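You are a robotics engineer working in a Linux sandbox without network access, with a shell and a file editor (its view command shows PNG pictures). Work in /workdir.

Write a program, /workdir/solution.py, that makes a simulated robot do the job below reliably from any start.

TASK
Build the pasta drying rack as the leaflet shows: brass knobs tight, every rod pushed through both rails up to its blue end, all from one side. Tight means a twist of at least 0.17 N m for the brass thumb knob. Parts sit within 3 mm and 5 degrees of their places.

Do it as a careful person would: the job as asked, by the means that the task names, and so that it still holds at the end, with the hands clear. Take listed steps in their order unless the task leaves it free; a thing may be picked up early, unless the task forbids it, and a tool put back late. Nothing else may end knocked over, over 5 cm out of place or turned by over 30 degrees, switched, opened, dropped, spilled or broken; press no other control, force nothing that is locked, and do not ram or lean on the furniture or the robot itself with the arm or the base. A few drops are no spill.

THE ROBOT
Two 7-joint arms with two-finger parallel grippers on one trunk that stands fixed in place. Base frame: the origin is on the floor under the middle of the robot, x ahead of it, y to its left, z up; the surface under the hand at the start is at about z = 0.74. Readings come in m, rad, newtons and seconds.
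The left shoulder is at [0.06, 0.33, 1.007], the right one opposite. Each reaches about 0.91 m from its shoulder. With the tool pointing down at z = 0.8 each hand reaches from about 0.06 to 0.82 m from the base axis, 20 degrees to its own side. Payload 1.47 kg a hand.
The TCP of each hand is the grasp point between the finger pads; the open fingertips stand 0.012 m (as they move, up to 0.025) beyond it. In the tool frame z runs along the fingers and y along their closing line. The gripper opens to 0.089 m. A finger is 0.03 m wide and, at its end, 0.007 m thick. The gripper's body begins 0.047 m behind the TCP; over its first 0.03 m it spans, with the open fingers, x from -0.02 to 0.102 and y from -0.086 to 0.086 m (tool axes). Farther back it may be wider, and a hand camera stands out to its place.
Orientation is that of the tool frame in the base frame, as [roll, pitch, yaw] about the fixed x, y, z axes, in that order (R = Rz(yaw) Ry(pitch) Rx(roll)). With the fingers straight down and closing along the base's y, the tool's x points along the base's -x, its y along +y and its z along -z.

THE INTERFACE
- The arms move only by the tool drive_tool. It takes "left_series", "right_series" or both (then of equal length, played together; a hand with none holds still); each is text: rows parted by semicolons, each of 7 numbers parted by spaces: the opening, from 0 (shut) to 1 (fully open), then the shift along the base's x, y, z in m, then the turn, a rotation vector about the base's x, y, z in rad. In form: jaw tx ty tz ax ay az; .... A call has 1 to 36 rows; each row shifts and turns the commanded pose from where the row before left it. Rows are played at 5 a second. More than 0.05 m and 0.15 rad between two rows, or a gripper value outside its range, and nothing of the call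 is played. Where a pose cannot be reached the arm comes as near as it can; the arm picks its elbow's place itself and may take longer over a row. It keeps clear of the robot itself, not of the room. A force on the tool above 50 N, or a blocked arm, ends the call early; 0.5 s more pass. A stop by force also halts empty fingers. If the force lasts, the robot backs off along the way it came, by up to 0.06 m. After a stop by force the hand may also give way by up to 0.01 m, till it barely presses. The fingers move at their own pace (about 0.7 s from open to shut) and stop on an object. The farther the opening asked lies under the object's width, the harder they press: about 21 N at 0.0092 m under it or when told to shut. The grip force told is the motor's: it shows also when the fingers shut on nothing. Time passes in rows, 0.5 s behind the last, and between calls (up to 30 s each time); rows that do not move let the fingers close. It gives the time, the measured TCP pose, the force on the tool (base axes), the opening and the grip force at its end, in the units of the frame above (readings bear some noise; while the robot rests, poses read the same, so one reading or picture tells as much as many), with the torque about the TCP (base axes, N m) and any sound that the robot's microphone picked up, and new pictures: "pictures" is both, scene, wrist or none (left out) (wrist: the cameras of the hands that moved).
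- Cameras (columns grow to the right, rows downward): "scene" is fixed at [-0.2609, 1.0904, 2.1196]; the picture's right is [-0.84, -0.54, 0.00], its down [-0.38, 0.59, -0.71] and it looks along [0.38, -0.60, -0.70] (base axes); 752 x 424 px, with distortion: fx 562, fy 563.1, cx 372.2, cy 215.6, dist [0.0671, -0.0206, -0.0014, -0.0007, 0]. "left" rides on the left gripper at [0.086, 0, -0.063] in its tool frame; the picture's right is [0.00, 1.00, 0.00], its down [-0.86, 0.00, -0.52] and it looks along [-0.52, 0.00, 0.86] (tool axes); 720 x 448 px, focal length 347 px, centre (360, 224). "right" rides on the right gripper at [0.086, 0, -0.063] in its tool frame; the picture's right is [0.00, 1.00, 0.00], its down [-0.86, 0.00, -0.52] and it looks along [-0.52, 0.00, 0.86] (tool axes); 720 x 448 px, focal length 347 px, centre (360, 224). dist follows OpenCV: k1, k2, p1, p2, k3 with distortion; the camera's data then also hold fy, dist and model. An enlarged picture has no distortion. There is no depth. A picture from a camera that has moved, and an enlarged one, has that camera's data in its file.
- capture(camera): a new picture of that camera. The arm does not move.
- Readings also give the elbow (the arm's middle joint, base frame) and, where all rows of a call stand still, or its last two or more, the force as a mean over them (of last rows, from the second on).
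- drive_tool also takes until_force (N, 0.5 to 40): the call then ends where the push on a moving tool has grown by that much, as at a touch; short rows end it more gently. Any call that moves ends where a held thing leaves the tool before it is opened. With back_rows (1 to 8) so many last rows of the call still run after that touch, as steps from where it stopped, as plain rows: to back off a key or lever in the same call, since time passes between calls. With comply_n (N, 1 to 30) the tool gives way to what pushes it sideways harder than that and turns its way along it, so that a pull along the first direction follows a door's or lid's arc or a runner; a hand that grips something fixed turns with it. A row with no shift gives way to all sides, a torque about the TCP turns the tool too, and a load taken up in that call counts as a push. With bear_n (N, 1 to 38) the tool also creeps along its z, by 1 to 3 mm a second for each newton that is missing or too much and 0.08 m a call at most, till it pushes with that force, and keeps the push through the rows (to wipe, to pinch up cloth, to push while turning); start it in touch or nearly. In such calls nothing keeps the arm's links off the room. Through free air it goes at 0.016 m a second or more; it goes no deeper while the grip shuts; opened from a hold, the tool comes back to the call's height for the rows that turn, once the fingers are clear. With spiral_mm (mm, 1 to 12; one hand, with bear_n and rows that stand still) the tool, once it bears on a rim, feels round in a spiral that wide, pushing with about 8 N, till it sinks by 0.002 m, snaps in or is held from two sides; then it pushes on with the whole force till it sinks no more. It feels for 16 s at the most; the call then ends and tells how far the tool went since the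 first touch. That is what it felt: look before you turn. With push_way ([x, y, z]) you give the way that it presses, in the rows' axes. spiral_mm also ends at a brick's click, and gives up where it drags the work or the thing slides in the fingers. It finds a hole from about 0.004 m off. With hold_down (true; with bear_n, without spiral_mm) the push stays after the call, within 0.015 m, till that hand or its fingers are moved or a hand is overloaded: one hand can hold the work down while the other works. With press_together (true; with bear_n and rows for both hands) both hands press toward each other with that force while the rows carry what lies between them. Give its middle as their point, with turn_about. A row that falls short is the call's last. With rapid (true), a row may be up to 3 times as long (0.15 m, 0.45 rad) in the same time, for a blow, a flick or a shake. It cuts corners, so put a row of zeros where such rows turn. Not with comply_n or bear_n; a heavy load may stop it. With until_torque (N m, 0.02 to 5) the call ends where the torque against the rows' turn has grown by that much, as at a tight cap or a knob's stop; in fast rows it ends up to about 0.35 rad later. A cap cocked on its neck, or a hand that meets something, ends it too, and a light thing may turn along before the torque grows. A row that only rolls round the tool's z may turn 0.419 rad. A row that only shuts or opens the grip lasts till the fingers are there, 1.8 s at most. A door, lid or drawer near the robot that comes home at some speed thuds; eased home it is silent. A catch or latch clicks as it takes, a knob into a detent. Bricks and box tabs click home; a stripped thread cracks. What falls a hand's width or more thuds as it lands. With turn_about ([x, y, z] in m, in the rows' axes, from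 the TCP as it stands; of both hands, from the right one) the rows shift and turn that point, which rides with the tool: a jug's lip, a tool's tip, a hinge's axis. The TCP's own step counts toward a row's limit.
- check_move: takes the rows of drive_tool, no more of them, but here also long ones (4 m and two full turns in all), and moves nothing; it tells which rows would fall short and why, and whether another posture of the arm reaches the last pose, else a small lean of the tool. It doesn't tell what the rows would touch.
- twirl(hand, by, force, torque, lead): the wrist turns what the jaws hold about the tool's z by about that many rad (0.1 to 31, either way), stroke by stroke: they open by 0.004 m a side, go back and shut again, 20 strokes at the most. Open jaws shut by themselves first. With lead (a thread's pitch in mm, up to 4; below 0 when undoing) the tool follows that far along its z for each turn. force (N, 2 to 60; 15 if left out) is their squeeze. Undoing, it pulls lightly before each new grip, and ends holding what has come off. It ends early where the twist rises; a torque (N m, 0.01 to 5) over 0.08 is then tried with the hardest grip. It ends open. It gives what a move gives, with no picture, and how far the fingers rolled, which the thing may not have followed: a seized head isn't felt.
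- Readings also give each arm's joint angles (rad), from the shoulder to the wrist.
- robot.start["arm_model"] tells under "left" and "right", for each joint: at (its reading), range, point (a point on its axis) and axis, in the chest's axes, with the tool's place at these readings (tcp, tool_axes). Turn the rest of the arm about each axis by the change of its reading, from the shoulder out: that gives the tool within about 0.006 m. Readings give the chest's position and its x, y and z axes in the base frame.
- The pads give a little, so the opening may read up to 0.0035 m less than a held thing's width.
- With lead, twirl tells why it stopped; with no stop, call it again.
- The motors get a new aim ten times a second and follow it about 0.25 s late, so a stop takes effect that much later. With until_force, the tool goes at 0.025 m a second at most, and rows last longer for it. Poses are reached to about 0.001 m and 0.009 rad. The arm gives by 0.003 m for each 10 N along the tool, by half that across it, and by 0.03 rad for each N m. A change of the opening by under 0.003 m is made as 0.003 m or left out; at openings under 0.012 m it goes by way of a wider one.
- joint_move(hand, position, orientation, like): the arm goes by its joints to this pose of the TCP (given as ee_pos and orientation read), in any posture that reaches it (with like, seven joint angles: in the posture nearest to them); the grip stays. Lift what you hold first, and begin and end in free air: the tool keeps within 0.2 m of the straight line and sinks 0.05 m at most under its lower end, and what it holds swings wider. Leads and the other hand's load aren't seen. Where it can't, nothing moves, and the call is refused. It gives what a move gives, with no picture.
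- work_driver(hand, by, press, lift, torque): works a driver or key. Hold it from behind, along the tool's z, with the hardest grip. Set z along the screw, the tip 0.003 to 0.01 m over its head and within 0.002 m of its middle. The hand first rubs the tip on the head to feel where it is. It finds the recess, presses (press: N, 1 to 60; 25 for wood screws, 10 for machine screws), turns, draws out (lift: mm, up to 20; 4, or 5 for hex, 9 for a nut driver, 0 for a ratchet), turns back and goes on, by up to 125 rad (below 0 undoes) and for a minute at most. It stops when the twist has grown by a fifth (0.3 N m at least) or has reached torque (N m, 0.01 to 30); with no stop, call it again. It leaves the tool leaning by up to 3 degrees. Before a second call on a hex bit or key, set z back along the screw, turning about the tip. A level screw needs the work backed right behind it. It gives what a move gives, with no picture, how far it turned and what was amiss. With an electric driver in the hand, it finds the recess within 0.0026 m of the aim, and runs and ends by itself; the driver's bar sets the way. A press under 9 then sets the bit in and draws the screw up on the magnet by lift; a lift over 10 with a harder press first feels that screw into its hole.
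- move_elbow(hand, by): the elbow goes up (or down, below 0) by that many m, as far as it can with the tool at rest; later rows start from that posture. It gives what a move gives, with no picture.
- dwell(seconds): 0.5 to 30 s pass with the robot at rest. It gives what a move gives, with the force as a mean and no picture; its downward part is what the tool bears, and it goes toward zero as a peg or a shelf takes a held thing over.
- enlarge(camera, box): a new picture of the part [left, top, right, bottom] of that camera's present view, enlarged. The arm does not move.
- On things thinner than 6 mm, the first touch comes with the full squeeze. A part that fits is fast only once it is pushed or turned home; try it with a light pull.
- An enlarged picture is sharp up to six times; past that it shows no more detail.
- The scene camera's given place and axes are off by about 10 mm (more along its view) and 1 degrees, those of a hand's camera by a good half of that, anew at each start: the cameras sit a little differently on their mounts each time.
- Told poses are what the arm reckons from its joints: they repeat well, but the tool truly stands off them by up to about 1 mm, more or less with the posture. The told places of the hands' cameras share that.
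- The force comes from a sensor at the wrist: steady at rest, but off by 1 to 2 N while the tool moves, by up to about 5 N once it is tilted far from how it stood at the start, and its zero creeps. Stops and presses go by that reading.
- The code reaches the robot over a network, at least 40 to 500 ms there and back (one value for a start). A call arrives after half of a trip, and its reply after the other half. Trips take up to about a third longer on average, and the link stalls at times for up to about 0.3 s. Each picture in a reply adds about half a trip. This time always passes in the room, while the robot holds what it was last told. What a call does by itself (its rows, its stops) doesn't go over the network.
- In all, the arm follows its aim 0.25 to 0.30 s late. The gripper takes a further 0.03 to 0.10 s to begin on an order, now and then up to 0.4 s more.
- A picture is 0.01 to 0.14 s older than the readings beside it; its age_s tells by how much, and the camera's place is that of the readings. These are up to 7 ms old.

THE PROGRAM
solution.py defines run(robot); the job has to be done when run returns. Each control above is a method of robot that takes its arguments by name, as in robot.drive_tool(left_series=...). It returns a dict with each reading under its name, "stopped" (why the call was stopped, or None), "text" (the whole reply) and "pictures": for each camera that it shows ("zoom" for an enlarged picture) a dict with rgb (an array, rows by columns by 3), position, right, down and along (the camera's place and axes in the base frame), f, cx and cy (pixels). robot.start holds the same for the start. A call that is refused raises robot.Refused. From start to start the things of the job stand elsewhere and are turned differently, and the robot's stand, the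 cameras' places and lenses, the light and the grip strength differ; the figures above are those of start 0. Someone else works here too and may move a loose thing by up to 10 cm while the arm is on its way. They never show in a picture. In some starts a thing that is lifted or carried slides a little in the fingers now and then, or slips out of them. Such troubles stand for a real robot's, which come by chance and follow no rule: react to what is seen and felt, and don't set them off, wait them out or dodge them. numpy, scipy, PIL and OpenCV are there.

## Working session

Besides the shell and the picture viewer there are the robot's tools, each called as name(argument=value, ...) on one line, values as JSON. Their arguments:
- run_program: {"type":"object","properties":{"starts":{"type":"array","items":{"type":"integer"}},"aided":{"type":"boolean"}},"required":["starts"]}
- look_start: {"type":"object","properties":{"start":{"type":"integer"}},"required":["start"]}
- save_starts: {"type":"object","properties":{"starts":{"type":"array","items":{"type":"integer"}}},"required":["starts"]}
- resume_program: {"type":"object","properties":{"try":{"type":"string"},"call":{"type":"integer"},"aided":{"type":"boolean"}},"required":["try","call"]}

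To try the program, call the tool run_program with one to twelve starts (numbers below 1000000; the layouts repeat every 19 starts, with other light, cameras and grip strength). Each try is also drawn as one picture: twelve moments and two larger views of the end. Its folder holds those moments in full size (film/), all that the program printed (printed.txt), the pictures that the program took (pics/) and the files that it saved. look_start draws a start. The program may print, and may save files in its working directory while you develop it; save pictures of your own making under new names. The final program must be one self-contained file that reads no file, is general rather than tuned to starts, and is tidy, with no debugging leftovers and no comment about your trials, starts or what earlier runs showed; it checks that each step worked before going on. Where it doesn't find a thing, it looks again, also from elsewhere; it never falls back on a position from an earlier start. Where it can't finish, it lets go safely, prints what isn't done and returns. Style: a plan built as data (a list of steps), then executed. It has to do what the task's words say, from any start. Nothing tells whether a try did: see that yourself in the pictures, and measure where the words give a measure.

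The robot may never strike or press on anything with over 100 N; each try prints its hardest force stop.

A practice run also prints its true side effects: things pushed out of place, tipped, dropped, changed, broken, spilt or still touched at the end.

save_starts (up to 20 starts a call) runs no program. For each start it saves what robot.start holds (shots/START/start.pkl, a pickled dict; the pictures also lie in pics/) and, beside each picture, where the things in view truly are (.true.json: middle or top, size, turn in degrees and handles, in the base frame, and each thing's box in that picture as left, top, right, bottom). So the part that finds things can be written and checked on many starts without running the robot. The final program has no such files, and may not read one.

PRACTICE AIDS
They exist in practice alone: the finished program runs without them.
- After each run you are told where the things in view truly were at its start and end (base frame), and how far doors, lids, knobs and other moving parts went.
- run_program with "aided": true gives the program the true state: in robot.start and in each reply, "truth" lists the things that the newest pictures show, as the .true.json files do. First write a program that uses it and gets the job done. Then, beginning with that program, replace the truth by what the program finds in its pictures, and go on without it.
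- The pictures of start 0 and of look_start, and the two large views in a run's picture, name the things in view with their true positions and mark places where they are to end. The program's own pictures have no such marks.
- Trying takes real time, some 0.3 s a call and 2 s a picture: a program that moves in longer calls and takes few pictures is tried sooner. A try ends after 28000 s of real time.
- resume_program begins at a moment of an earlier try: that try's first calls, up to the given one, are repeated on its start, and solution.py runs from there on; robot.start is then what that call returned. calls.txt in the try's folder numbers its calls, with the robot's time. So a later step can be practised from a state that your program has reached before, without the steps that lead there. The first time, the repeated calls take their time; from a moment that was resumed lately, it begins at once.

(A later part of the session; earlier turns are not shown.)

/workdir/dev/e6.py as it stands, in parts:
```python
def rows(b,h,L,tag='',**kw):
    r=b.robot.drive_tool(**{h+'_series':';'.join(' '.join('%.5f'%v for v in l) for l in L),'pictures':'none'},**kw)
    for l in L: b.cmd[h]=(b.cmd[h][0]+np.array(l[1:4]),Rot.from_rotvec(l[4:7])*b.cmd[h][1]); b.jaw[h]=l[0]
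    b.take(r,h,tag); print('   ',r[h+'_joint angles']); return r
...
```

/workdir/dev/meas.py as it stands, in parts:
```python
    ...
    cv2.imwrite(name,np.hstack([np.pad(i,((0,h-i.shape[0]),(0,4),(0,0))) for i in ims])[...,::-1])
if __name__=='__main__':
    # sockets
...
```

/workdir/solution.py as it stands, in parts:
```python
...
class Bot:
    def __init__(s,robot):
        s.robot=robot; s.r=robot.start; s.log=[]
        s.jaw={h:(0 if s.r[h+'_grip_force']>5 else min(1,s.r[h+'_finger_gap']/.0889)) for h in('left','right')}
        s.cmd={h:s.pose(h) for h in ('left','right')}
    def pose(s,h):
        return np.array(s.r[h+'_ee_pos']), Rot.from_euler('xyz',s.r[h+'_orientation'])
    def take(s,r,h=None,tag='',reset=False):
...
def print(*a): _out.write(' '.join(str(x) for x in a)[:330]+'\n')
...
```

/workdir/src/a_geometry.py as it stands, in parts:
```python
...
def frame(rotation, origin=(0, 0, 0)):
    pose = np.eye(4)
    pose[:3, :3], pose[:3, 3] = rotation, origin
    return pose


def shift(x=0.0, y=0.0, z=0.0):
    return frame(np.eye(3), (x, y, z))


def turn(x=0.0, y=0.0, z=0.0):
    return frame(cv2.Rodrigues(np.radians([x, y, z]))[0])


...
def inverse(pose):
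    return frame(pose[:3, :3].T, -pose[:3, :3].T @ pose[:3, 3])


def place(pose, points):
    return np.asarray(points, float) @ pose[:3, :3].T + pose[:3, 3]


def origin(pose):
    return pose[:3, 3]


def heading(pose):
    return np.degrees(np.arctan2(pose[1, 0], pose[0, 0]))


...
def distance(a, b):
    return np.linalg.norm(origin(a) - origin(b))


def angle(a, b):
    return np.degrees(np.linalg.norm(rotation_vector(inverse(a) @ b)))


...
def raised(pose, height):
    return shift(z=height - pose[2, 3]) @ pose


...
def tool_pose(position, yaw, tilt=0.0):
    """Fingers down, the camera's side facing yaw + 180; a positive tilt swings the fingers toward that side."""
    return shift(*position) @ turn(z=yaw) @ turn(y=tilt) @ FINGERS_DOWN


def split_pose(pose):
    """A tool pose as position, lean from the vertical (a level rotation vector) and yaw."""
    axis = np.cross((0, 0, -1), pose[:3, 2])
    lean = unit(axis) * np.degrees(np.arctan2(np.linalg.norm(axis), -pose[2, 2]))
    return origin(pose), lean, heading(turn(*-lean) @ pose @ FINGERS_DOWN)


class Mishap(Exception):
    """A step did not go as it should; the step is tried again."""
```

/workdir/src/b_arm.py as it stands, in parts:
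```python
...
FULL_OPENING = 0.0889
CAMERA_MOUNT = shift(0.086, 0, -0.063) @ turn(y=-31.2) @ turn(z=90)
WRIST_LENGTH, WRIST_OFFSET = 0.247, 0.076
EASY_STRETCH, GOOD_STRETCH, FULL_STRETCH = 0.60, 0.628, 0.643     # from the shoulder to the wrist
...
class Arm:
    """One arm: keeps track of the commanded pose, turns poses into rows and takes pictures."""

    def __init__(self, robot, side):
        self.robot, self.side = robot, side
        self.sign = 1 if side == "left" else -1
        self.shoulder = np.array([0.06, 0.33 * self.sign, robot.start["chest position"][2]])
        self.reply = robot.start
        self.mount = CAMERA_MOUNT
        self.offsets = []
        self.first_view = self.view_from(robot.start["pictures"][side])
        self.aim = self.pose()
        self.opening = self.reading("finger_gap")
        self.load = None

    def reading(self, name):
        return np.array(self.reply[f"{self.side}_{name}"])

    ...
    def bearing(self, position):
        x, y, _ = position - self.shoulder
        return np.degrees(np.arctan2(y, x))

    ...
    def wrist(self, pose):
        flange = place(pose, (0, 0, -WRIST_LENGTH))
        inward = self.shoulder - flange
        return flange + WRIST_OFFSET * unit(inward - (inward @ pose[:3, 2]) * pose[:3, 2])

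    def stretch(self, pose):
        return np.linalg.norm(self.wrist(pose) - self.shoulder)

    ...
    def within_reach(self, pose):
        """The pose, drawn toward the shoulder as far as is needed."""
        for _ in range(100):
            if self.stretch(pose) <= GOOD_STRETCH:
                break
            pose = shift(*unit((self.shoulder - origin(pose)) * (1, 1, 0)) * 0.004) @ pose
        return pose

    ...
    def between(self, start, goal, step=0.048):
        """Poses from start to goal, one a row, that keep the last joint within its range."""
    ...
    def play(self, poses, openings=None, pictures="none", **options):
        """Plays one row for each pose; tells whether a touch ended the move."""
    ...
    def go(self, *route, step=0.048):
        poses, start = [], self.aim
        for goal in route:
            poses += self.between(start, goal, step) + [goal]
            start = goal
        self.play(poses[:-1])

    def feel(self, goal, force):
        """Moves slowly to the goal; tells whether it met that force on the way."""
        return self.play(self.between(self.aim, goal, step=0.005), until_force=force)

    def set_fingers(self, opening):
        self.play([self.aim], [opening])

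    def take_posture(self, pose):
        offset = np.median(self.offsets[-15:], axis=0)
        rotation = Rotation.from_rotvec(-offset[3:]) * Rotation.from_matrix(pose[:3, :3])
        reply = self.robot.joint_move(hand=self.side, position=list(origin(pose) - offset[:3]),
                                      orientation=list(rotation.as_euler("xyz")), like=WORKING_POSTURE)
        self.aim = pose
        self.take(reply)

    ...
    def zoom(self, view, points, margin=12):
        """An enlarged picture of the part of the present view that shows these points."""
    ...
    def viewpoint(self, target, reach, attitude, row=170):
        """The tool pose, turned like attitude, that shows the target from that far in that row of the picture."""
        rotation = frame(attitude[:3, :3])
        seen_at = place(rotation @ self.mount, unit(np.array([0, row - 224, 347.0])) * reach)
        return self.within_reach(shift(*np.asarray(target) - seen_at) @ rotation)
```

```bash
cd /workdir && cat > src/c_parts.py <<'EOF'

# ---------------------------------------------------------------- the parts

def fingertip_drop(tilt):
    """How far the lowest corner of the nearly shut fingers lies under the TCP."""
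    return 0.015 * abs(np.sin(np.radians(tilt))) + 0.0235 * np.cos(np.radians(tilt))


def knob_grasp(tilt):
    """A tilted hand holds the knob near the low corner of its fingertips, which must stay off the table."""
    aside = min(0.008, 0.0004 * tilt)
    height = -0.011 + (0.015 - aside) * np.sin(np.radians(tilt))
    return tool_pose((0, 0, height), 0, tilt) @ shift(x=aside, z=-0.0235)


@dataclass(eq=False)
class Part:
    name: str
    boxes: list                 # (middle, size) in the part's own frame
    width: float = 0.0          # where it is gripped
    grasps: list = ()           # (tool pose in the part's frame, cost)
    turns: list = ()            # turns under which it looks the same
    way: tuple = (0, 0, -1)     # in which it goes home
    entry: float = 0.0          # from the first touch to its seat
    viewing: float = 0.25       # distance for a close look


BASE = Part("base", [((0, 0, -0.014), (0.30, 0.22, 0.028))])
STAND = Part("leg stand", [((0, 0, 0.012), (0.25, 0.04, 0.024))])
LEG = Part("leg", [((0, 0, -0.0625), (0.018, 0.018, 0.125)), ((0, 0, -0.134), (0.014, 0.014, 0.018)),
                   ((0, 0, 0.0185), (0.006, 0.006, 0.037))], 0.018,
           [(tool_pose((0, 0, -0.005), 0, tilt), tilt / 15) for tilt in range(0, 50, 10)],
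           [turn(z=a) for a in range(0, 360, 90)], entry=0.018, viewing=0.24)
RAIL = Part("rail", [((0, 0, 0), (0.286, 0.018, 0.026))], 0.018,
            [(tool_pose((x, 0, fingertip_drop(tilt) - 0.009), 0, tilt), tilt / 15 + abs(x) / 0.02)
             for x in (0, -0.015, 0.015, -0.03, 0.03) for tilt in (0, 10, 20, 30)],
            [turn(z=a) for a in (0, 180)], entry=0.037, viewing=0.32)
KNOB = Part("knob", [((0, 0, -0.007), (0.022, 0.022, 0.014))], 0.024,
            [(knob_grasp(tilt), tilt / 10) for tilt in range(0, 50, 10)],
            [turn(z=a) for a in range(0, 360, 15)], entry=0.0055, viewing=0.19)
ROD = Part("rod", [((0.106, 0, 0), (0.212, 0.01, 0.01)), ((-0.0085, 0, 0), (0.017, 0.016, 0.016))], 0.016,
           [(tool_pose((-0.0245, 0, 0.0156), 0, -25), 0)],
           [turn(x=a) for a in (-15, 15)], way=(1, 0, 0), entry=0.212, viewing=0.21)

TABLE_TOP = 0.74
SOCKET_X, SOCKET_Y, ROD_PITCH = 0.128, 0.085, 0.032
THREAD_LENGTH, THREAD_PITCH = 0.0058, 0.001     # what is left to screw once a knob sits on its stud


def seat(part, slot):
    """Where a part belongs, in the frame of the base's top."""
    if part is RAIL:
        return shift(0, slot * SOCKET_Y, 0.138)
    if part is ROD:
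        return shift(slot * ROD_PITCH, -SOCKET_Y - 0.009, 0.138) @ turn(z=90)
    return shift(slot[0] * SOCKET_X, slot[1] * SOCKET_Y, 0.125 if part is LEG else 0.165)


@dataclass(eq=False)
class Thing:
    part: Part
    pose: np.ndarray


def hand_spheres(opening):
    """The gripper, its camera and the wrist as spheres (x, y, z, radius) in the tool frame."""
    half = opening / 2
    spheres = [(0, 0, z, 0.048) for z in (-0.115, -0.16, -0.21, -0.26)] + [(0, 0, -0.067, 0.02)]
    for s in (-1, 1):
        spheres += [(x, s * (half + 0.0035), 0.0195, 0.004) for x in (-0.011, -0.004, 0.004, 0.011)]
        spheres += [(x, s * (half + 0.006), z, 0.006) for x in (-0.009, 0, 0.009) for z in (0.008, -0.003, -0.014)]
        spheres += [(0, s * (half + 0.016), -0.034, 0.015), (0, s * 0.03, -0.067, 0.02), (0, s * 0.06, -0.067, 0.02)]
        spheres += [(x, s * 0.015, -0.065, 0.018) for x in (0.045, 0.085)]
    return np.array(spheres)


def part_spheres(thing):
    spheres = []
    for middle, size in thing.part.boxes:
        size = np.array(size)
        line = np.outer(np.linspace(-0.5, 0.5, 2 + int(size.max() / 0.015)), (size == size.max()) * (size - size.min()))
        spheres += [(*point, size.min() / 2) for point in place(thing.pose, middle + line)]
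    return np.array(spheres)


def clearance(points, radii, things):
    """The least distance of these spheres from these things."""
    least = np.inf
    for thing in things:
        local = place(inverse(thing.pose), points)
        for middle, size in thing.part.boxes:
            outside = np.maximum(np.abs(local - middle) - np.array(size) / 2, 0)
            least = min(least, (np.linalg.norm(outside, axis=-1) - radii).min())
    return least

EOF
cat > src/d_eyes0.py <<'EOF'

class View:
    """A picture of a hand's camera, with the tool pose at which it was taken."""

    def __init__(self, picture, arm):
        self.arm, self.rgb, self.focus = arm, picture["rgb"], picture["f"]
        self.centre = np.array([picture["cx"], picture["cy"]]) - 0.5
        axes = Rotation.from_matrix(np.array([picture[k] for k in ("right", "down", "along")]).T).as_matrix()
        self.tool = frame(axes, picture["position"]) @ inverse(CAMERA_MOUNT)

    def project(self, points):
        local = place(inverse(self.tool @ self.arm.mount), points)
        return local[..., :2] / np.maximum(local[..., 2:], 1e-3) * self.focus + self.centre

EOF
cat > src/e_skel.py <<'EOF'

# ---------------------------------------------------------------- the job
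CORNERS = [(1, -1), (1, 1), (-1, -1), (-1, 1)]
STROKE = 240


class Builder:
    def __init__(self, robot):
        self.robot = robot
        self.left, self.right = Arm(robot, "left"), Arm(robot, "right")
        self.base = None
        self.loose, self.fixtures, self.mounted = [], [], {}

    def obstacles(self, *but):
        things = [Thing(BASE, self.base)] + self.fixtures + self.loose
        things += [Thing(part, self.base @ pose) for (part, _), pose in self.mounted.items()]
        return [thing for thing in things if thing not in but]

    def room(self, arm, poses, opening, things, load=None):
        spheres = hand_spheres(opening)
        if load:
            spheres = np.vstack([spheres, part_spheres(load)])
        points = np.array([np.vstack([place(pose, spheres[:, :3]), arm.wrist(pose)]) for pose in poses])
        return clearance(points, np.r_[spheres[:, 3], 0.06], things)

    def travel(self, arm, goal):
        """Goes to the goal by the lowest route that keeps clear of everything."""
        things = self.obstacles()
        wanted = min(0.025, self.room(arm, [arm.aim, goal], arm.opening, things, arm.load) - 0.002)
        for height in np.arange(min(arm.aim[2, 3], goal[2, 3]) - 0.02, 1.2, 0.03):
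            ends = [arm.within_reach(raised(end, height)) for end in (arm.aim, goal) if end[2, 3] < height]
            route = ends + [goal]
            poses = [pose for a, b in zip([arm.aim] + ends, route) for pose in arm.between(a, b, step=0.012)]
            if self.room(arm, poses, arm.opening, things, arm.load) >= wanted:
                break
        note('travel',len(route),round(height,3),round(wanted,3))
        arm.go(*route)

    def park(self, arm):
        rest = tool_pose((0.36, 0.42 * arm.sign, 1.09), 180)
        if distance(arm.aim, rest) > 0.01:
            self.travel(arm, rest)

    def use(self, arm):
        self.park(self.right if arm is self.left else self.left)
        return arm

    def facing(self, arm, target, roll, tilt):
        return tool_pose(target, arm.bearing(np.asarray(target)) + 180 + roll, tilt)

    def look_at(self, arm, target, reach, roll, tilt, tag):
        self.travel(arm, arm.viewpoint(target, reach, self.facing(arm, target, roll, tilt)))
        return look(arm, tag)

    def get_ready(self, _):
        self.base = TRUTH.base()
        for arm in (self.left, self.right):
            arm.go(raised(arm.aim, 1.10))
            arm.take_posture(tool_pose((0.36, 0.42 * arm.sign, 1.09), 180))

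    def calibrate(self, side):
        arm = self.use(getattr(self, side))
        for roll, tilt, reach in ((0, 35, 0.38), (-110, 10, 0.34), (-40, -5, 0.30), (40, 25, 0.28), (110, 10, 0.34)):
            self.look_at(arm, origin(self.base), reach, roll * arm.sign, tilt, 'cal')
            self.base = TRUTH.base(self.base)

    def survey(self, _):
        arm = self.use(self.left)
        x, y, _ = origin(self.base)
        found = []
        for dx, dy, roll in ((-0.10, 0.20, 30), (0.16, 0.24, 0), (0.12, 0.46, -30), (-0.10, 0.46, -30)):
            self.look_at(arm, (x + dx, y + dy, TABLE_TOP), 0.42, roll, 25, 'survey')
            found += TRUTH.things()
        self.merge(found, (LEG, RAIL, KNOB))
        legs = [t for t in self.loose if t.part is LEG]
        if not self.fixtures:
            self.fixtures = [Thing(STAND, shift(*np.mean([origin(t.pose)[:2] for t in legs], axis=0), TABLE_TOP))]

    def survey_rods(self, _):
        arm = self.use(self.right)
        x, y, _ = origin(self.base)
        found = []
        for dx, dy, roll in ((0.02, -0.30, 0), (0, -0.30, -70)):
            self.look_at(arm, (x + dx, y + dy, TABLE_TOP), 0.40, roll, 25, 'rodsurvey')
            found += TRUTH.things()
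        self.merge(found, (ROD,))

    def merge(self, found, parts):
        self.loose = [t for t in self.loose if t.part not in parts]
        for t in found[::-1]:
            if t.part in parts and all(o.part is not t.part or distance(o.pose, t.pose) > (0.03 if t.part is not RAIL else .015) for o in self.obstacles()):
                self.loose.append(t)
        note('loose',[(t.part.name,origin(t.pose).round(3).tolist()) for t in self.loose if t.part in parts])

    def draw_in(self, _):
        def reachable(base):
            studs = [raised(base @ seat(KNOB, c), 0.97) for c in CORNERS]
            return all(min(arm.stretch(tool_pose(origin(s), 0)) for arm in (self.left, self.right)) <= GOOD_STRETCH for s in studs)
        pull = next(d for d in np.arange(0, 0.3, 0.005) if reachable(shift(x=-d) @ self.base))
        edge = [place(self.base, (-0.15, y, -0.02)) for y in np.linspace(-0.11, 0.11, 23)]
        while pull > 0 and min(clearance(np.array(edge) - (d, 0, 0), 0, self.loose) for d in np.linspace(0, pull, 12)) < 0.004:
            pull -= 0.005
        note('pull', pull)
        if pull < 0.004:
            return
        aside = 0.015 - 0.15 * np.tan(np.radians(heading(self.base)))
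        options = []
        for arm, tilt in product((self.right, self.left), range(0, 45, 5)):
            t = np.radians(tilt)
            pose = self.base @ tool_pose((0.155 + 0.017 * np.tan(t), aside, -0.017), 180, tilt) @ shift(x=0.015, z=-0.012)
            options.append((arm.effort(pose) + arm.effort(shift(z=0.04) @ pose) + tilt / 10, arm, pose, tilt))
        cost, arm, pose, tilt = min(options, key=lambda o: o[0])
        note('pull with', arm.side, tilt, cost)
        self.use(arm)
        self.travel(arm, arm.viewpoint(place(self.base, (0.15, 0, 0)), 0.26, pose))
        look(arm, 'faredge')
        self.travel(arm, shift(z=0.04) @ pose)
        if arm.feel(pose, 6):
            raise Mishap('no room behind the base')
        arm.go(shift(x=-pull - 0.006) @ pose, step=0.008)
        arm.go(shift(x=0.008) @ arm.aim, shift(x=0.008, z=0.05) @ arm.aim)
        self.base = shift(x=-pull) @ self.base
        self.look_at(arm, origin(self.base), 0.34, 0, 25, 'pulled')
        self.base = TRUTH.base(self.base)

    def plan_grasp(self, arm, thing, goal):
        part, others = thing.part, self.obstacles(thing)
        opening = part.width + 0.014
        back = shift(*np.array(part.way) * -(part.entry + 0.015))

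        def cost(pose, second):
            effort = arm.effort(pose) + arm.effort(second) + arm.stretch(pose)
            if effort == np.inf:
                return effort
            room = self.room(arm, arm.between(second, pose, step=0.015), opening, others)
            return effort + (max(0, 0.012 - room) / 0.004) ** 2

        options = []
        for grasp, price in part.grasps:
            picks = [(cost(pose @ grasp, shift(z=0.04) @ pose @ grasp), pose) for pose in thing.pose @ np.array(part.turns)]
            puts = [(arm.effort(goal @ t @ grasp) + arm.effort(goal @ t @ back @ grasp) + arm.stretch(goal @ t @ grasp), t) for t in part.turns]
            picks = [(c, pose, arm.roll(pose @ grasp)) for c, pose in picks if c < np.inf]
            puts = [(c, t, arm.roll(goal @ t @ grasp)) for c, t in puts if c < np.inf]
            options += [(price + a[0] + b[0] + abs(a[2] - b[2]) / 300, grasp, a[1], b[1]) for a, b in product(picks, puts)]
        if not options:
            raise Mishap(f"a {part.name} or its place is out of reach")
        best = min(options, key=lambda option: option[0])
        note('grasp', part.name, round(best[0], 2), 'lean', split_pose(best[2] @ best[1])[1].round(), 'rolls', round(arm.roll(best[2] @ best[1])), round(arm.roll(goal @ best[3] @ best[1])),
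             'room', round(self.room(arm, [best[2] @ best[1]], opening, others), 3))
        return best[1:]

    def fetch(self, arm, part, goal):
        things = [t for t in self.loose if t.part is part]
        if not things:
            (self.survey_rods if part is ROD else self.survey)(None)
            things = [t for t in self.loose if t.part is part]
            if not things:
                raise Mishap(f"no {part.name} is to be seen")
        thing = min(things, key=lambda t: t.pose[0, 3]) if part in (LEG, ROD) else min(things, key=lambda t: distance(t.pose, goal))
        for _ in range(3):
            grasp, thing.pose, twist = self.plan_grasp(arm, thing, goal)
            middle = place(thing.pose, (0, 0, -0.03) if part is LEG else (0, 0, 0))
            arm.opening = part.width + 0.014
            self.travel(arm, arm.viewpoint(middle, part.viewing, thing.pose @ grasp, 130 if part is ROD else 170))
            look(arm, 'inspect ' + part.name)
            pose = TRUTH.near(part, thing.pose, 0.02)
            if pose is None:
                self.loose = [t for t in self.loose if t.part is not part]
                raise Mishap(f"the {part.name} is not where it was")
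            moved, thing.pose = distance(pose, thing.pose), pose
            if moved < 0.01:
                break
        pose = thing.pose @ grasp
        above = 0.075 if part is LEG else 0.035
        self.travel(arm, shift(*-pose[:3, 2] * above if part is ROD else (0, 0, above)) @ pose)
        if arm.feel(pose, 8):
            raise Mishap(f"the fingers met something beside the {part.name}")
        arm.set_fingers(0)
        if abs(arm.reading("finger_gap") - part.width) > 0.003:
            raise Mishap(f"the {part.name} is not between the fingers")
        self.loose.remove(thing)
        arm.load = Thing(part, inverse(arm.pose()) @ thing.pose)
        arm.load.pose[1, 3] = inverse(grasp)[1, 3]
        arm.go(shift(z=0.045) @ arm.aim, step=0.015)
        return twist

    def mount(self, job):
        part, slot = job
        arm = self.use(self.right if part is ROD else self.left)
        local = seat(part, slot)
        if part is KNOB:
            local = shift(z=THREAD_LENGTH) @ local
        twist = self.fetch(arm, part, self.base @ local)
        way = np.array(part.way)

        def tool(short):
            return self.base @ local @ twist @ shift(*way * -short) @ inverse(arm.load.pose)

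        for attempt in range(4):
            self.travel(arm, tool(part.entry + 0.015))
            view = look(arm, 'hover ' + part.name)
            old, self.base = self.base, TRUTH.base(self.base)
            TRUTH.held(arm)
            if part is not RAIL:
                tip = {LEG: (0, 0, -0.14), KNOB: (0, 0, -0.012), ROD: (0.2, 0, 0)}[part]
                arm.zoom(view, place(view.tool @ arm.load.pose, np.array(tip) + 0.016 * np.array(list(product((-1, 1), repeat=3)))))
            if distance(old, self.base) > 0.01:
                continue
            arm.aim = arm.pose()
            arm.go(tool(part.entry + 0.004))
            if part is ROD:
                touched = arm.feel(tool(0.19), 4) or arm.play(arm.between(arm.aim, tool(0.036), 0.015)) or arm.feel(tool(-0.002), 4)
            else:
                touched = arm.feel(tool(-0.004), 4 if part is KNOB else 6)
            left = place(inverse(tool(0) @ arm.load.pose), origin(arm.pose() @ arm.load.pose))
            note('inserted', part.name, slot, touched, (left * 1000).round(1))
            if -left @ way < 0.003:
                break
            arm.go(tool(part.entry + 0.015), step=0.02)
        else:
            raise Mishap(f"the {part.name} does not go in")
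        arm.load = None
        arm.set_fingers(part.width + (0.008 if part is ROD else 0.012))
        self.mounted[job] = local
        if part is ROD:
            arm.go(self.base @ shift(y=-0.04, z=0.015) @ inverse(self.base) @ arm.aim)
            arm.go(self.base @ shift(y=-0.06, z=0.04) @ inverse(self.base) @ arm.aim)
        else:
            arm.go(shift(z=0.075 if part is LEG else 0.05) @ arm.aim, step=0.025)
        look(arm, 'after ' + part.name)
        TRUTH.check(part, self.base @ local)

    def tighten(self, corner):
        top = origin(self.base @ self.mounted[KNOB, corner])
        arm = self.use(min((self.left, self.right), key=lambda a: max(a.stretch(tool_pose(top + (0, 0, 0.03), 0)), 0.625 if a is self.right else 0)))
        arm.opening = KNOB.width + 0.011
        pose = self.facing(arm, top + (0, 0, 0.013), STROKE / 2, 0)
        self.travel(arm, arm.within_reach(shift(z=0.045) @ pose))
        look(arm, 'pretwirl')
        self.base = TRUTH.base(self.base)
        TRUTH.check(KNOB, self.base @ self.mounted[KNOB, corner])
        top = origin(self.base @ self.mounted[KNOB, corner])
        pose = self.facing(arm, top + (0, 0, 0.013), STROKE / 2, 0)
        arm.go(shift(z=0.02) @ pose)
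        if arm.feel(pose, 5):
            raise Mishap("the fingers met the knob")
        opening = arm.opening
        for _ in range(8):
            start = arm.aim
            ahead = [start @ turn(z=a) for a in np.linspace(0, STROKE, 12)]
            if arm.play(ahead, [0] * 12, until_torque=0.1):
                note('early torque stop', _)
                break
            sunk = shift(z=-THREAD_PITCH * STROKE / 360)
            arm.play([ahead[-1]] + [sunk @ pose for pose in ahead[::-1]], [opening] * 13)
        for _ in range(3):
            arm.reply = self.robot.twirl(hand=arm.side, by=12, force=20, torque=0.26, lead=1.0)
            arm.aim, arm.opening = arm.pose(), float(arm.reading("finger_gap"))
            note('twirl', arm.side, arm.reply.get('fingers rolled'), arm.reply.get('strokes'), arm.reply['stopped'], [l for l in arm.reply['text'].split('\n') if 'sound' in l or 'crack' in l])
            if arm.reply["stopped"]:
                break
        self.mounted[KNOB, corner] = seat(KNOB, corner)
        arm.go(arm.within_reach(shift(z=0.04) @ arm.aim), step=0.02)
        look(arm, 'twirled')
        TRUTH.check(KNOB, self.base @ self.mounted[KNOB, corner])

    def finish(self, _):
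        for arm in (self.right, self.left):
            self.use(arm)
            arm.opening = FULL_OPENING
            self.look_at(arm, place(self.base, (0, 0, 0.14)), 0.30, 0, 25, 'final')
        self.park(self.left)

    def recover(self):
        for arm in (self.left, self.right):
            if arm.aim[2, 3] < 1.05:
                load = arm.load
                arm.load = None
                look(arm, 'mishap')
                TRUTH.dump()
                arm.set_fingers(max(arm.reading('finger_gap') + 0.012, 0.03))
                arm.go(arm.within_reach(raised(arm.aim, 1.08)), step=0.025)
                self.look_at(arm, (*origin(arm.aim)[:2], TABLE_TOP), 0.38, 0, 25, 'mishap2')
                TRUTH.dump()
                self.base = TRUTH.base(self.base)


PLAN = ([("get_ready", None), ("calibrate", "right"), ("calibrate", "left"), ("survey", None), ("draw_in", None)]
        + [("mount", (LEG, corner)) for corner in CORNERS]
        + [("mount", (RAIL, side)) for side in (-1, 1)]
        + [step for corner in CORNERS for step in (("mount", (KNOB, corner)), ("tighten", corner))]
        + [("survey_rods", None)]
        + [("mount", (ROD, hole)) for hole in range(3, -4, -1)]
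        + [("finish", None)])


def run(robot):
    robot = Recorder(robot)
    builder = Builder(robot)
    TRUTH.robot = robot
    failed = 0
    try:
        for action, job in PLAN:
            for attempt in range(3):
                note('=== ', action, (job[0].name, job[1]) if action == 'mount' else job, 't', robot.time, 'call', robot.calls)
                try:
                    getattr(builder, action)(job)
                    break
                except Mishap as mishap:
                    note('MISHAP', mishap, 't', robot.time)
                    builder.recover()
            else:
                failed += 1
                if action != 'mount' or job[0] in (LEG, RAIL):
                    break
    except Exception:
        import traceback
        note(traceback.format_exc())
    robot.save()
EOF
cat > src/z_dev0.py <<'EOF'

import pickle, time as _time
np.set_printoptions(precision=4, suppress=True, linewidth=200)
_out = open('out.txt', 'w', buffering=1)
def note(*a): _out.write(' '.join(str(x) for x in a) + '\n')
def look(arm, tag):
    v = arm.look()
    arm.robot.log[-1]['tag'] = tag
    arm.robot.log[-1]['load'] = arm.load and arm.load.pose
    return v
class Recorder:
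    def __init__(s, robot):
        s.robot = robot; s.start = robot.start; s.Refused = robot.Refused; s.calls = 0; s.time = 0
        s.log = [dict(name='start', reply=s.strip(robot.start))]; s.truth = robot.start.get('truth')
    def strip(s, r):
        r = dict(r); r['pictures'] = {k: {a: b for a, b in p.items() if a != 'rgb'} for k, p in (r.get('pictures') or {}).items()}; return r
    def __getattr__(s, name):
        def call(**kw):
            r = getattr(s.robot, name)(**kw); s.calls += 1; s.time = r.get('time', s.time)
            s.log.append(dict(name=name, kw=kw, reply=s.strip(r), wall=_time.time()))
            if r.get('pictures') and name != 'enlarge': s.truth = r.get('truth')
            extra = [l for l in r['text'].split('\n') if not l.startswith(('time', 'left_', 'right_', 'chest', 'fingers rolled', 'strokes')) and 'joints allow' not in l and 'force on the tool changed' not in l]
            if extra and name in ('drive_tool', 'joint_move'): note('   call', s.calls, 't', s.time, [e[:170] for e in extra])
            return r
        return call
    def save(s): pickle.dump(s.log, open('log.pkl', 'wb'))
def truth_thing(t):
    n = t['name']; P = shift(*t['centre'])
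    if 'base' in n: return Thing(BASE, P @ shift(z=.014) @ turn(z=(t['yaw'] + 180) % 180 - 90))
    if 'leg' in n and t['tilt'] < 5: return Thing(LEG, P @ shift(z=.053) @ turn(z=t['yaw']))
    if 'rail' in n and t['tilt'] < 5: return Thing(RAIL, P @ turn(z=t['yaw'] + 90))
    if 'knob' in n and t['tilt'] < 5: return Thing(KNOB, P @ shift(z=.007))
    if 'rod' in n: return Thing(ROD, P @ turn(z=(t['yaw'] + 90) % 180) @ shift(x=-.0975))
class Truth:
    def raw(s):
        t = s.robot.truth or []
        return t['things'] if isinstance(t, dict) else t
    def things(s): return [x for x in map(truth_thing, s.raw()) if x]
    def base(s, old=None):
        b = next((t.pose for t in s.things() if t.part is BASE), old)
        if old is not None and (distance(old, b) > .0015 or angle(old, b) > .5): note('   BASE MOVED', (origin(b) - origin(old)).round(4), round(heading(b) - heading(old)))
        return b
    def near(s, part, pose, limit):
        c = [t.pose @ u for t in s.things() if t.part is part for u in (part.turns if part is not ROD else [turn(x=-15)]) if distance(t.pose, pose) < limit]
        if not c: s.dump(); return None
        return min(c, key=lambda p: angle(p, pose))
    def dump(s): note('   TRUTH', [(t['name'][-4:], t['centre'], t['yaw'], t['tilt']) for t in s.raw()])
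    def show(s, word, part, pose):
        c = place(pose, {LEG: (0, 0, -.053), KNOB: (0, 0, -.007), ROD: (.0975, 0, 0), RAIL: (0, 0, 0)}[part])
        t = min((t for t in s.raw() if part.name in t['name']), key=lambda t: np.linalg.norm(t['centre'] - c), default=None)
        if t is None: note('   ', word, 'not in truth'); return
        d = t['centre'] - c
        note('   ', word, part.name, (d * 1000).round(1), 'yaw', t['yaw'], round(heading(pose)), 'tilt', t['tilt']); return d
    def held(s, arm):
        d = s.show('held', arm.load.part, arm.pose() @ arm.load.pose)
        if d is not None and np.linalg.norm(d) > .0025 and np.linalg.norm(d) < .03:
            note('   SLID'); arm.load.pose = inverse(arm.pose()) @ shift(*d) @ arm.pose() @ arm.load.pose
    def check(s, part, pose): s.show('check', part, pose)
TRUTH = Truth()
EOF
cat src/a_geometry.py src/b_arm.py src/c_parts.py src/d_eyes0.py src/e_skel.py src/z_dev0.py > solution.py
cat > dev/fake.py <<'EOF'
# kinematic stand-in for the robot: checks row limits and reach, no physics
import sys,os,pickle,json,numpy as np
from scipy.spatial.transform import Rotation as Rot
src=open('solution.py').read();os.makedirs('/tmp/fake',exist_ok=True);root=os.getcwd();os.chdir('/tmp/fake')
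def trial(i):
    G={'__name__':'sol'};import types;m=types.ModuleType('sol');sys.modules['sol']=m;exec(compile(src,'solution.py','exec'),m.__dict__);G=m.__dict__
    d=pickle.load(open(f'{root}/shots/{i}/start.pkl','rb'));th={}
    for c in('scene','left','right'):
        for t in json.load(open(f'{root}/shots/{i}/pics/000_{c}.true.json'))['things']: th[t['name'],tuple(t['centre'])]=t
    th=list(th.values());kn=[t for t in th if 'knob' in t['name']]
    for t in kn[:4-len(kn)]: th.append({**t,'centre':[t['centre'][0]-.02,t['centre'][1]+.1,.747]})
    class F:
        Refused=KeyError
        def __init__(s):
            s.P={h:G['frame'](Rot.from_euler('xyz',d[h+'_orientation']).as_matrix(),d[h+'_ee_pos']) for h in('left','right')};s.gap={'left':.0889,'right':.0889};s.t=0;s.start=s.rep(['left','right']);s.B=None
        def rep(s,pics=()):
            r={'time':round(s.t,1),'text':'time','stopped':None,'chest position':[0,0,1.007],'truth':th,'pictures':{}}
            for h,P in s.P.items():
                r[h+'_ee_pos']=P[:3,3].copy();r[h+'_orientation']=Rot.from_matrix(P[:3,:3]).as_euler('xyz');r[h+'_finger_gap']=s.gap[h]
                C=P@G['CAMERA_MOUNT']
                if h in pics: r['pictures'][h]=dict(rgb=np.zeros((448,720,3)),f=347,cx=360,cy=224,position=C[:3,3],right=C[:3,0],down=C[:3,1],along=C[:3,2])
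            return r
        def drive_tool(s,pictures,**kw):
            h='left' if 'left_series' in kw else 'right';rows=[np.array(r.split(),float) for r in kw[h+'_series'].split(';')];assert len(rows)<=36
            x0=s.P[h][0,3]
            for r in rows:
                w=np.linalg.norm(r[4:]);assert np.linalg.norm(r[1:4])<=.05 and (w<=.15 or w<=.419 and not r[1:4].any()),r
                s.P[h]=G['frame'](Rot.from_rotvec(r[4:]).as_matrix()@s.P[h][:3,:3],s.P[h][:3,3]+r[1:4]);s.t+=.2
                a=G['Arm'].__new__(G['Arm']);a.shoulder=np.array([.06,.33 if h=='left' else -.33,1.007])
                if a.stretch(s.P[h])>.645: print(i,'STRETCH',a.stretch(s.P[h]),s.P[h][:3,3])
                if abs(a.roll(s.P[h]))>150 and s.t>8: print(i,'ROLL',a.roll(s.P[h]))
                if r[0]==0 and s.gap[h]>.028: s.gap[h]=s.gap[h]-.014
                elif r[0]>0: s.gap[h]=r[0]*.0889
            if s.gap[h]>.08 and s.P[h][2,3]<.79 and s.P[h][0,3]<x0-.009 and abs(rows[0][3])<1e-3:
                b=[t for t in th if 'base' in t['name']][0];b['centre'][0]+=s.P[h][0,3]-x0+.006
            s.t+=.6;return s.rep([h] if pictures!='none' else [])
        def joint_move(s,hand,position,orientation,like): s.P[hand]=G['frame'](Rot.from_euler('xyz',orientation).as_matrix(),position);s.t+=3;return s.rep()
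        def twirl(s,**kw): s.t+=30;r=s.rep();r['stopped']='torque';return r
        def enlarge(s,camera,box): r=s.rep([camera]);r['pictures']={'zoom':r['pictures'][camera]};return r
    G['run'](F());G['_out'].close()
    return open('out.txt').read()
for i in map(int,sys.argv[2:]):
    o=trial(i).split('\n');import re
    print('#####',i);print('\n'.join(l[:200] for l in o if re.search(sys.argv[1],l)))
EOF
time python3 dev/fake.py '^(?!.*(held|check))' 8 2>&1 | head -150 | cut -c1-170
```

```text
##### 8
===  get_ready None t 0 call 0
===  calibrate right t 7.8 call 4
travel 1 1.018 0.025
travel 1 1.003 0.025
travel 1 0.959 0.025
travel 1 0.934 0.025
travel 1 0.934 0.025
===  calibrate left t 26.8 call 14
travel 1 1.003 0.025
travel 1 1.018 0.025
travel 1 1.003 0.025
travel 1 0.959 0.025
travel 1 0.934 0.025
travel 1 0.934 0.025
===  survey None t 49.6 call 25
travel 1 1.003 0.025
travel 1 1.046 0.025
travel 1 1.046 0.025
travel 1 1.046 0.025
loose [('knob', [0.428, 0.419, 0.754]), ('knob', [0.831, 0.377, 0.754]), ('knob', [0.448, 0.319, 0.754]), ('knob', [0.851, 0.277, 0.754]), ('rail', [0.572, 0.172, 0.753])
===  draw_in None t 61.2 call 33
pull 0.105
pull with right 30 3.017551459101603
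travel 1 1.046 0.025
travel 1 0.908 0.025
travel 1 0.789 0.023
travel 1 0.799 0.025
===  mount ('leg', (1, -1)) t 78.2 call 42
travel 1 0.994 0.025
grasp leg 3.71 lean [ -0. -40.  -0.] rolls 4 36 room 0.028
travel 1 0.964 0.025
travel 1 0.939 0.014
travel 1 0.901 0.013
inserted leg (1, -1) False [-0.  0. -4.]
===  mount ('leg', (1, 1)) t 99.6 call 57
grasp leg 1.89 lean [ -0. -10.  -0.] rolls 4 24 room 0.022
travel 2 0.969 0.012
travel 1 0.939 0.015
travel 1 0.901 0.013
inserted leg (1, 1) False [ 0. -0. -4.]
===  mount ('leg', (-1, -1)) t 119.4 call 71
grasp leg 1.4 lean [0. 0. 0.] rolls 3 -40 room 0.011
travel 2 0.969 0.013
travel 1 0.939 0.015
travel 1 0.901 0.013
inserted leg (-1, -1) False [-0. -0. -4.]
===  mount ('leg', (-1, 1)) t 139.8 call 85
grasp leg 1.77 lean [ -0. -10.  -0.] rolls 3 37 room 0.095
travel 2 0.969 0.013
travel 1 0.939 0.015
travel 1 0.901 0.013
inserted leg (-1, 1) False [ 0. -0. -4.]
===  mount ('rail', -1) t 160.6 call 99
grasp rail 2.39 lean [ -1. -10.  -0.] rolls 23 42 room 0.034
travel 2 0.969 0.013
travel 1 0.785 0.015
travel 3 0.975 0.017
inserted rail -1 False [ 0.  0. -4.]
===  mount ('rail', 1) t 179.6 call 112
grasp rail 1.05 lean [-0.  0.  0.] rolls 35 30 room 0.064
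travel 1 0.949 0.024
travel 1 0.782 0.014
travel 2 0.943 0.017
inserted rail 1 False [-0. -0. -4.]
===  mount ('knob', (1, -1)) t 198.6 call 125
grasp knob 4.7 lean [ -0. -30.  -0.] rolls 4 6 room 0.052
travel 3 0.975 0.025
travel 1 0.786 0.025
travel 2 0.856 0.013
inserted knob (1, -1) False [-0. -0. -4.]
===  tighten (1, -1) t 217.8 call 139
travel 1 0.982 0.025
travel 1 0.977 0.025
twirl right None None torque []
===  mount ('knob', (1, 1)) t 310.8 call 163
travel 1 0.966 0.025
grasp knob 2.81 lean [ -0. -10.  -0.] rolls 2 -6 room 0.057
travel 1 0.843 0.025
travel 1 0.784 0.025
travel 2 0.854 0.013
inserted knob (1, 1) False [-0.  0. -4.]
===  tighten (1, 1) t 331.8 call 178
travel 1 0.98 0.025
travel 1 0.977 0.025
twirl right None None torque []
===  mount ('knob', (-1, -1)) t 424.6 call 202
travel 1 0.966 0.025
grasp knob 0.87 lean [-0.  0.  0.] rolls 1 5 room 0.095
travel 1 0.847 0.025
travel 1 0.782 0.024
travel 2 0.972 0.013
inserted knob (-1, -1) False [-0.  0. -4.]
===  tighten (-1, -1) t 447.4 call 217
travel 1 0.977 0.025
twirl left None None torque []
===  mount ('knob', (-1, 1)) t 536.4 call 240
grasp knob 3.91 lean [ -0. -30.  -0.] rolls -4 -8 room 0.043
travel 2 0.945 0.025
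travel 1 0.786 0.025
travel 2 0.856 0.013
inserted knob (-1, 1) False [ 0.  -0.1 -4. ]
===  tighten (-1, 1) t 556.6 call 254
travel 1 0.977 0.025
twirl left None None torque []
===  survey_rods None t 646.0 call 277
travel 1 0.966 0.025
travel 1 1.026 0.025
travel 1 1.026 0.025
loose [('rod', [0.746, -0.485, 0.759]), ('rod', [0.704, -0.485, 0.759]), ('rod', [0.66, -0.485, 0.759]), ('rod', [0.62, -0.485, 0.759]), ('rod', [0.576, -0.485, 0.759]), 
===  mount ('rod', 3) t 655.0 call 282
grasp rod 2.4 lean [ 25. -14.   0.] rolls -64 -104 room 0.011
travel 1 0.872 0.025
travel 1 0.785 0.022
travel 1 0.799 0.013
inserted rod 3 False [ 2. -0.  0.]
===  mount ('rod', 2) t 676.6 call 299
grasp rod 2.83 lean [ 25. -14.   0.] rolls -66 -105 room 0.009
travel 1 0.872 0.025
travel 1 0.785 0.022
travel 1 0.799 0.013
inserted rod 2 False [2. 0. 0.]
===  mount ('rod', 1) t 697.8 call 316
grasp rod 2.5 lean [ 25. -14.   0.] rolls -67 -106 room 0.013
travel 1 0.872 0.025
travel 1 0.785 0.022
travel 1 0.799 0.013
inserted rod 1 False [ 2. -0.  0.]
===  mount ('rod', 0) t 719.0 call 333
grasp rod 2.97 lean [ 25. -14.   0.] rolls -69 -107 room 0.009
travel 1 0.872 0.025
travel 1 0.785 0.022
travel 3 0.949 0.013
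inserted rod 0 False [2. 0. 0.]
===  mount ('rod', -1) t 741.6 call 350
grasp rod 2.65 lean [ 25. -14.   0.] rolls -70 -109 room 0.013
travel 1 0.872 0.025
travel 1 0.785 0.022
travel 3 0.949 0.013
inserted rod -1 False [2.  0.1 0. ]
===  mount ('rod', -2) t 764.6 call 367
grasp rod 2.77 lean [ 25. -14.   0.] rolls -71 -110 room 0.011
travel 1 0.872 0.025
travel 1 0.785 0.022
travel 3 0.949 0.013
inserted rod -2 False [ 2. -0.  0.]
===  mount ('rod', -3) t 788.2 call 384
grasp rod 3.24 lean [ 25. -14.   0.] rolls -72 -112 room 0.263
travel 1 0.872 0.025
travel 1 0.785 0.022
real	0m4.288s
user	0m4.006s
sys	0m0.234s
```

```bash
cd /workdir && python3 - <<'EOF'
import re
def sub(f,a,b,n=1):
    s=open(f).read(); assert a in s,(f,a); open(f,'w').write(s.replace(a,b) if n==0 else s.replace(a,b,n))
sub('src/c_parts.py','''           [(tool_pose((-0.0245, 0, 0.0156), 0, -25), 0)],
           [turn(x=a) for a in (-15, 15)], way''','''           [(turn(x=roll) @ tool_pose((-0.0245, 0, 0.0156), 0, -25), cost) for roll, cost in ((-15, 0), (15, 6))],
           [np.eye(4)], way''')
sub('src/c_parts.py','''    """The least distance of these spheres from these things."""
    least = np.inf''','''    """The least distance of each set of spheres from these things."""
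    least = np.full(points.shape[:-2], np.inf)''')
sub('src/c_parts.py','least = min(least, (np.linalg.norm(outside, axis=-1) - radii).min())','least = np.minimum(least, (np.linalg.norm(outside, axis=-1) - radii).min(axis=-1))')
s=open('src/e_skel.py').read()
a=s.index('        wanted = min(0.025');b=s.index('    def park')
s=s[:a]+'''        for height in np.arange(min(arm.aim[2, 3], goal[2, 3]), 1.2, 0.02):
            ends = [arm.within_reach(raised(end, height)) if end[2, 3] < height else end for end in (arm.aim, goal)]
            poses = ends[:1] + arm.between(*ends, step=0.012)
            room = self.room(arm, poses, arm.opening, things, arm.load)
            wanted = [np.clip(room[i] + 0.25 * distance(pose, ends[i]) - 0.002, 0.005, 0.025) for i in (0, -1) for pose in poses]
            if (room >= np.reshape(wanted, (2, -1)).min(axis=0)).all():
                break
        if height > 1.1: note('HIGH travel', height, room[[0, -1]])
        arm.go(*[end for end in ends if end is not arm.aim and end is not goal], goal)

'''+s[b:]
s=s.replace("opening, others)\n            return effort","opening, others).min()\n            return effort").replace("opening, others), 3))","opening, others)[0], 3))")
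open('src/e_skel.py','w').write(s)
sub('src/z_dev0.py',"(part.turns if part is not ROD else [turn(x=-15)])","part.turns")
EOF
cat src/a_geometry.py src/b_arm.py src/c_parts.py src/d_eyes0.py src/e_skel.py src/z_dev0.py > solution.py
python3 dev/fake.py 'HIGH|MISHAP|Trace|Error|line|finish|pull|room -|room 0.00|grasp \w+ ([5-9]|\d\d)\.' $(seq 0 18) 2>&1 | grep -v "grasp rod" | cut -c1-170 | paste -sd' ' | sed 's/#####/\n/g'
```

```text
 0 pull 0.0 ===  finish None t 786.8 call 389 
 1 pull 0.0 ===  finish None t 792.4 call 389 
 2 pull 0.0 ===  finish None t 789.0 call 389 
 3 pull 0.015 pull with left 20 2.0035999300966476 grasp rail 21.6 lean [ 0. -0.  0.] rolls -48 37 room -0.006 grasp knob 21.15 lean [-0.  0.  0.] rolls -2 1 room -0.006 grasp knob 14.13 lean [0. 0. 0.] rolls -10 -15 room -0.002 ===  finish None t 806.6 call 397 
 4 pull 0.05 pull with left 25 2.5702991953345977 ===  finish None t 806.0 call 397 
 5 pull 0.0 ===  finish None t 787.6 call 389 
 6 pull 0.0 grasp rail 5.46 lean [-0.  0.  0.] rolls 11 47 room 0.004 ===  finish None t 791.8 call 389 
 7 pull 0.0 grasp rail 5.05 lean [-0.  0.  0.] rolls 19 36 room 0.006 grasp knob 5.26 lean [ -0. -40.  -0.] rolls -9 -2 room 0.009 ===  finish None t 789.8 call 389 
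 8 pull 0.105 pull with right 30 3.017551459101603 ===  finish None t 819.2 call 401 
 9 pull 0.0 grasp knob 4.05 lean [-0.  0.  0.] rolls 82 40 room 0.006 ===  finish None t 792.8 call 389 
 10 pull 0.05 pull with right 20 2.417027452041393 ===  finish None t 805.8 call 399 
 11 pull 0.085 pull with right 35 3.522734863984573 grasp knob 6.65 lean [19. -5.  0.] rolls 67 30 room 0.005 ===  finish None t 810.6 call 399 
 12 pull 0.045 pull with left 20 2.000452159305629 grasp knob 14.1 lean [0. 0. 0.] rolls -6 -13 room -0.002 ===  finish None t 806.0 call 397 
 13 pull 0.07 pull with left 30 3.126720476818179 ===  finish None t 804.6 call 397 
 14 pull 0.1 pull with left 35 3.5246741152374477 grasp rail 1.56 lean [0. 0. 0.] rolls 1 25 room 0.009 grasp knob 14.44 lean [20. -0.  0.] rolls 74 34 room -0.001 grasp knob 21.15 lean [-0.  0.  0.] rolls 3 3 room -0.006 ===  finish None t 805.4 call 397 
 15 pull 0.07 pull with left 20 2.2767556273952634 ===  finish None t 805.8 call 397 
 16 pull 0.0 ===  finish None t 788.6 call 389 
 17 pull 0.0 ===  finish None t 791.0 call 389 
 18 pull 0.0 ===  finish None t 788.8 call 389
```

```bash
cd /workdir && sed -i 's/for d in np.linspace(0, pull, 12)) < 0.004/for d in np.linspace(0, pull, 12)) < 0.021/' src/e_skel.py && cat src/a_geometry.py src/b_arm.py src/c_parts.py src/d_eyes0.py src/e_skel.py src/z_dev0.py > solution.py && python3 dev/fake.py 'HIGH|MISHAP|Trace|Error|line|finish|pull' $(seq 0 18) 2>&1 | cut -c1-170 | paste -sd' ' | sed 's/#####/\n/g' | cut -c1-100
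```

```text
 0 pull 0.0 ===  finish None t 786.8 call 389 
 1 pull 0.0 ===  finish None t 792.4 call 389 
 2 pull 0.0 ===  finish None t 789.0 call 389 
 3 pull -1.734723475976807e-18 ===  finish None t 791.6 call 389 
 4 pull 0.05 pull with left 25 2.5702991953345977 ===  finish None t 806.0 call 397 
 5 pull 0.0 ===  finish None t 787.6 call 389 
 6 pull 0.0 ===  finish None t 791.8 call 389 
 7 pull 0.0 ===  finish None t 789.8 call 389 
 8 pull 0.105 pull with right 30 3.017551459101603 ===  finish None t 819.2 call 401 
 9 pull 0.0 ===  finish None t 792.8 call 389 
 10 pull 0.05 pull with right 20 2.417027452041393 ===  finish None t 805.8 call 399 
 11 pull 0.085 pull with right 35 3.522734863984573 ===  finish None t 810.6 call 399 
 12 pull 0.045 pull with left 20 2.000452159305629 ===  finish None t 806.0 call 397 
 13 pull 0.07 pull with left 30 3.126720476818179 ===  finish None t 804.6 call 397 
 14 pull 0.1 pull with left 35 3.5246741152374477 ===  finish None t 805.4 call 397 
 15 pull 0.07 pull with left 20 2.2767556273952634 ===  finish None t 805.8 call 397 
 16 pull 0.0 ===  finish None t 788.6 call 389 
 17 pull 0.0 ===  finish None t 791.0 call 389 
 18 pull 0.0 ===  finish None t 788.8 call 389
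```

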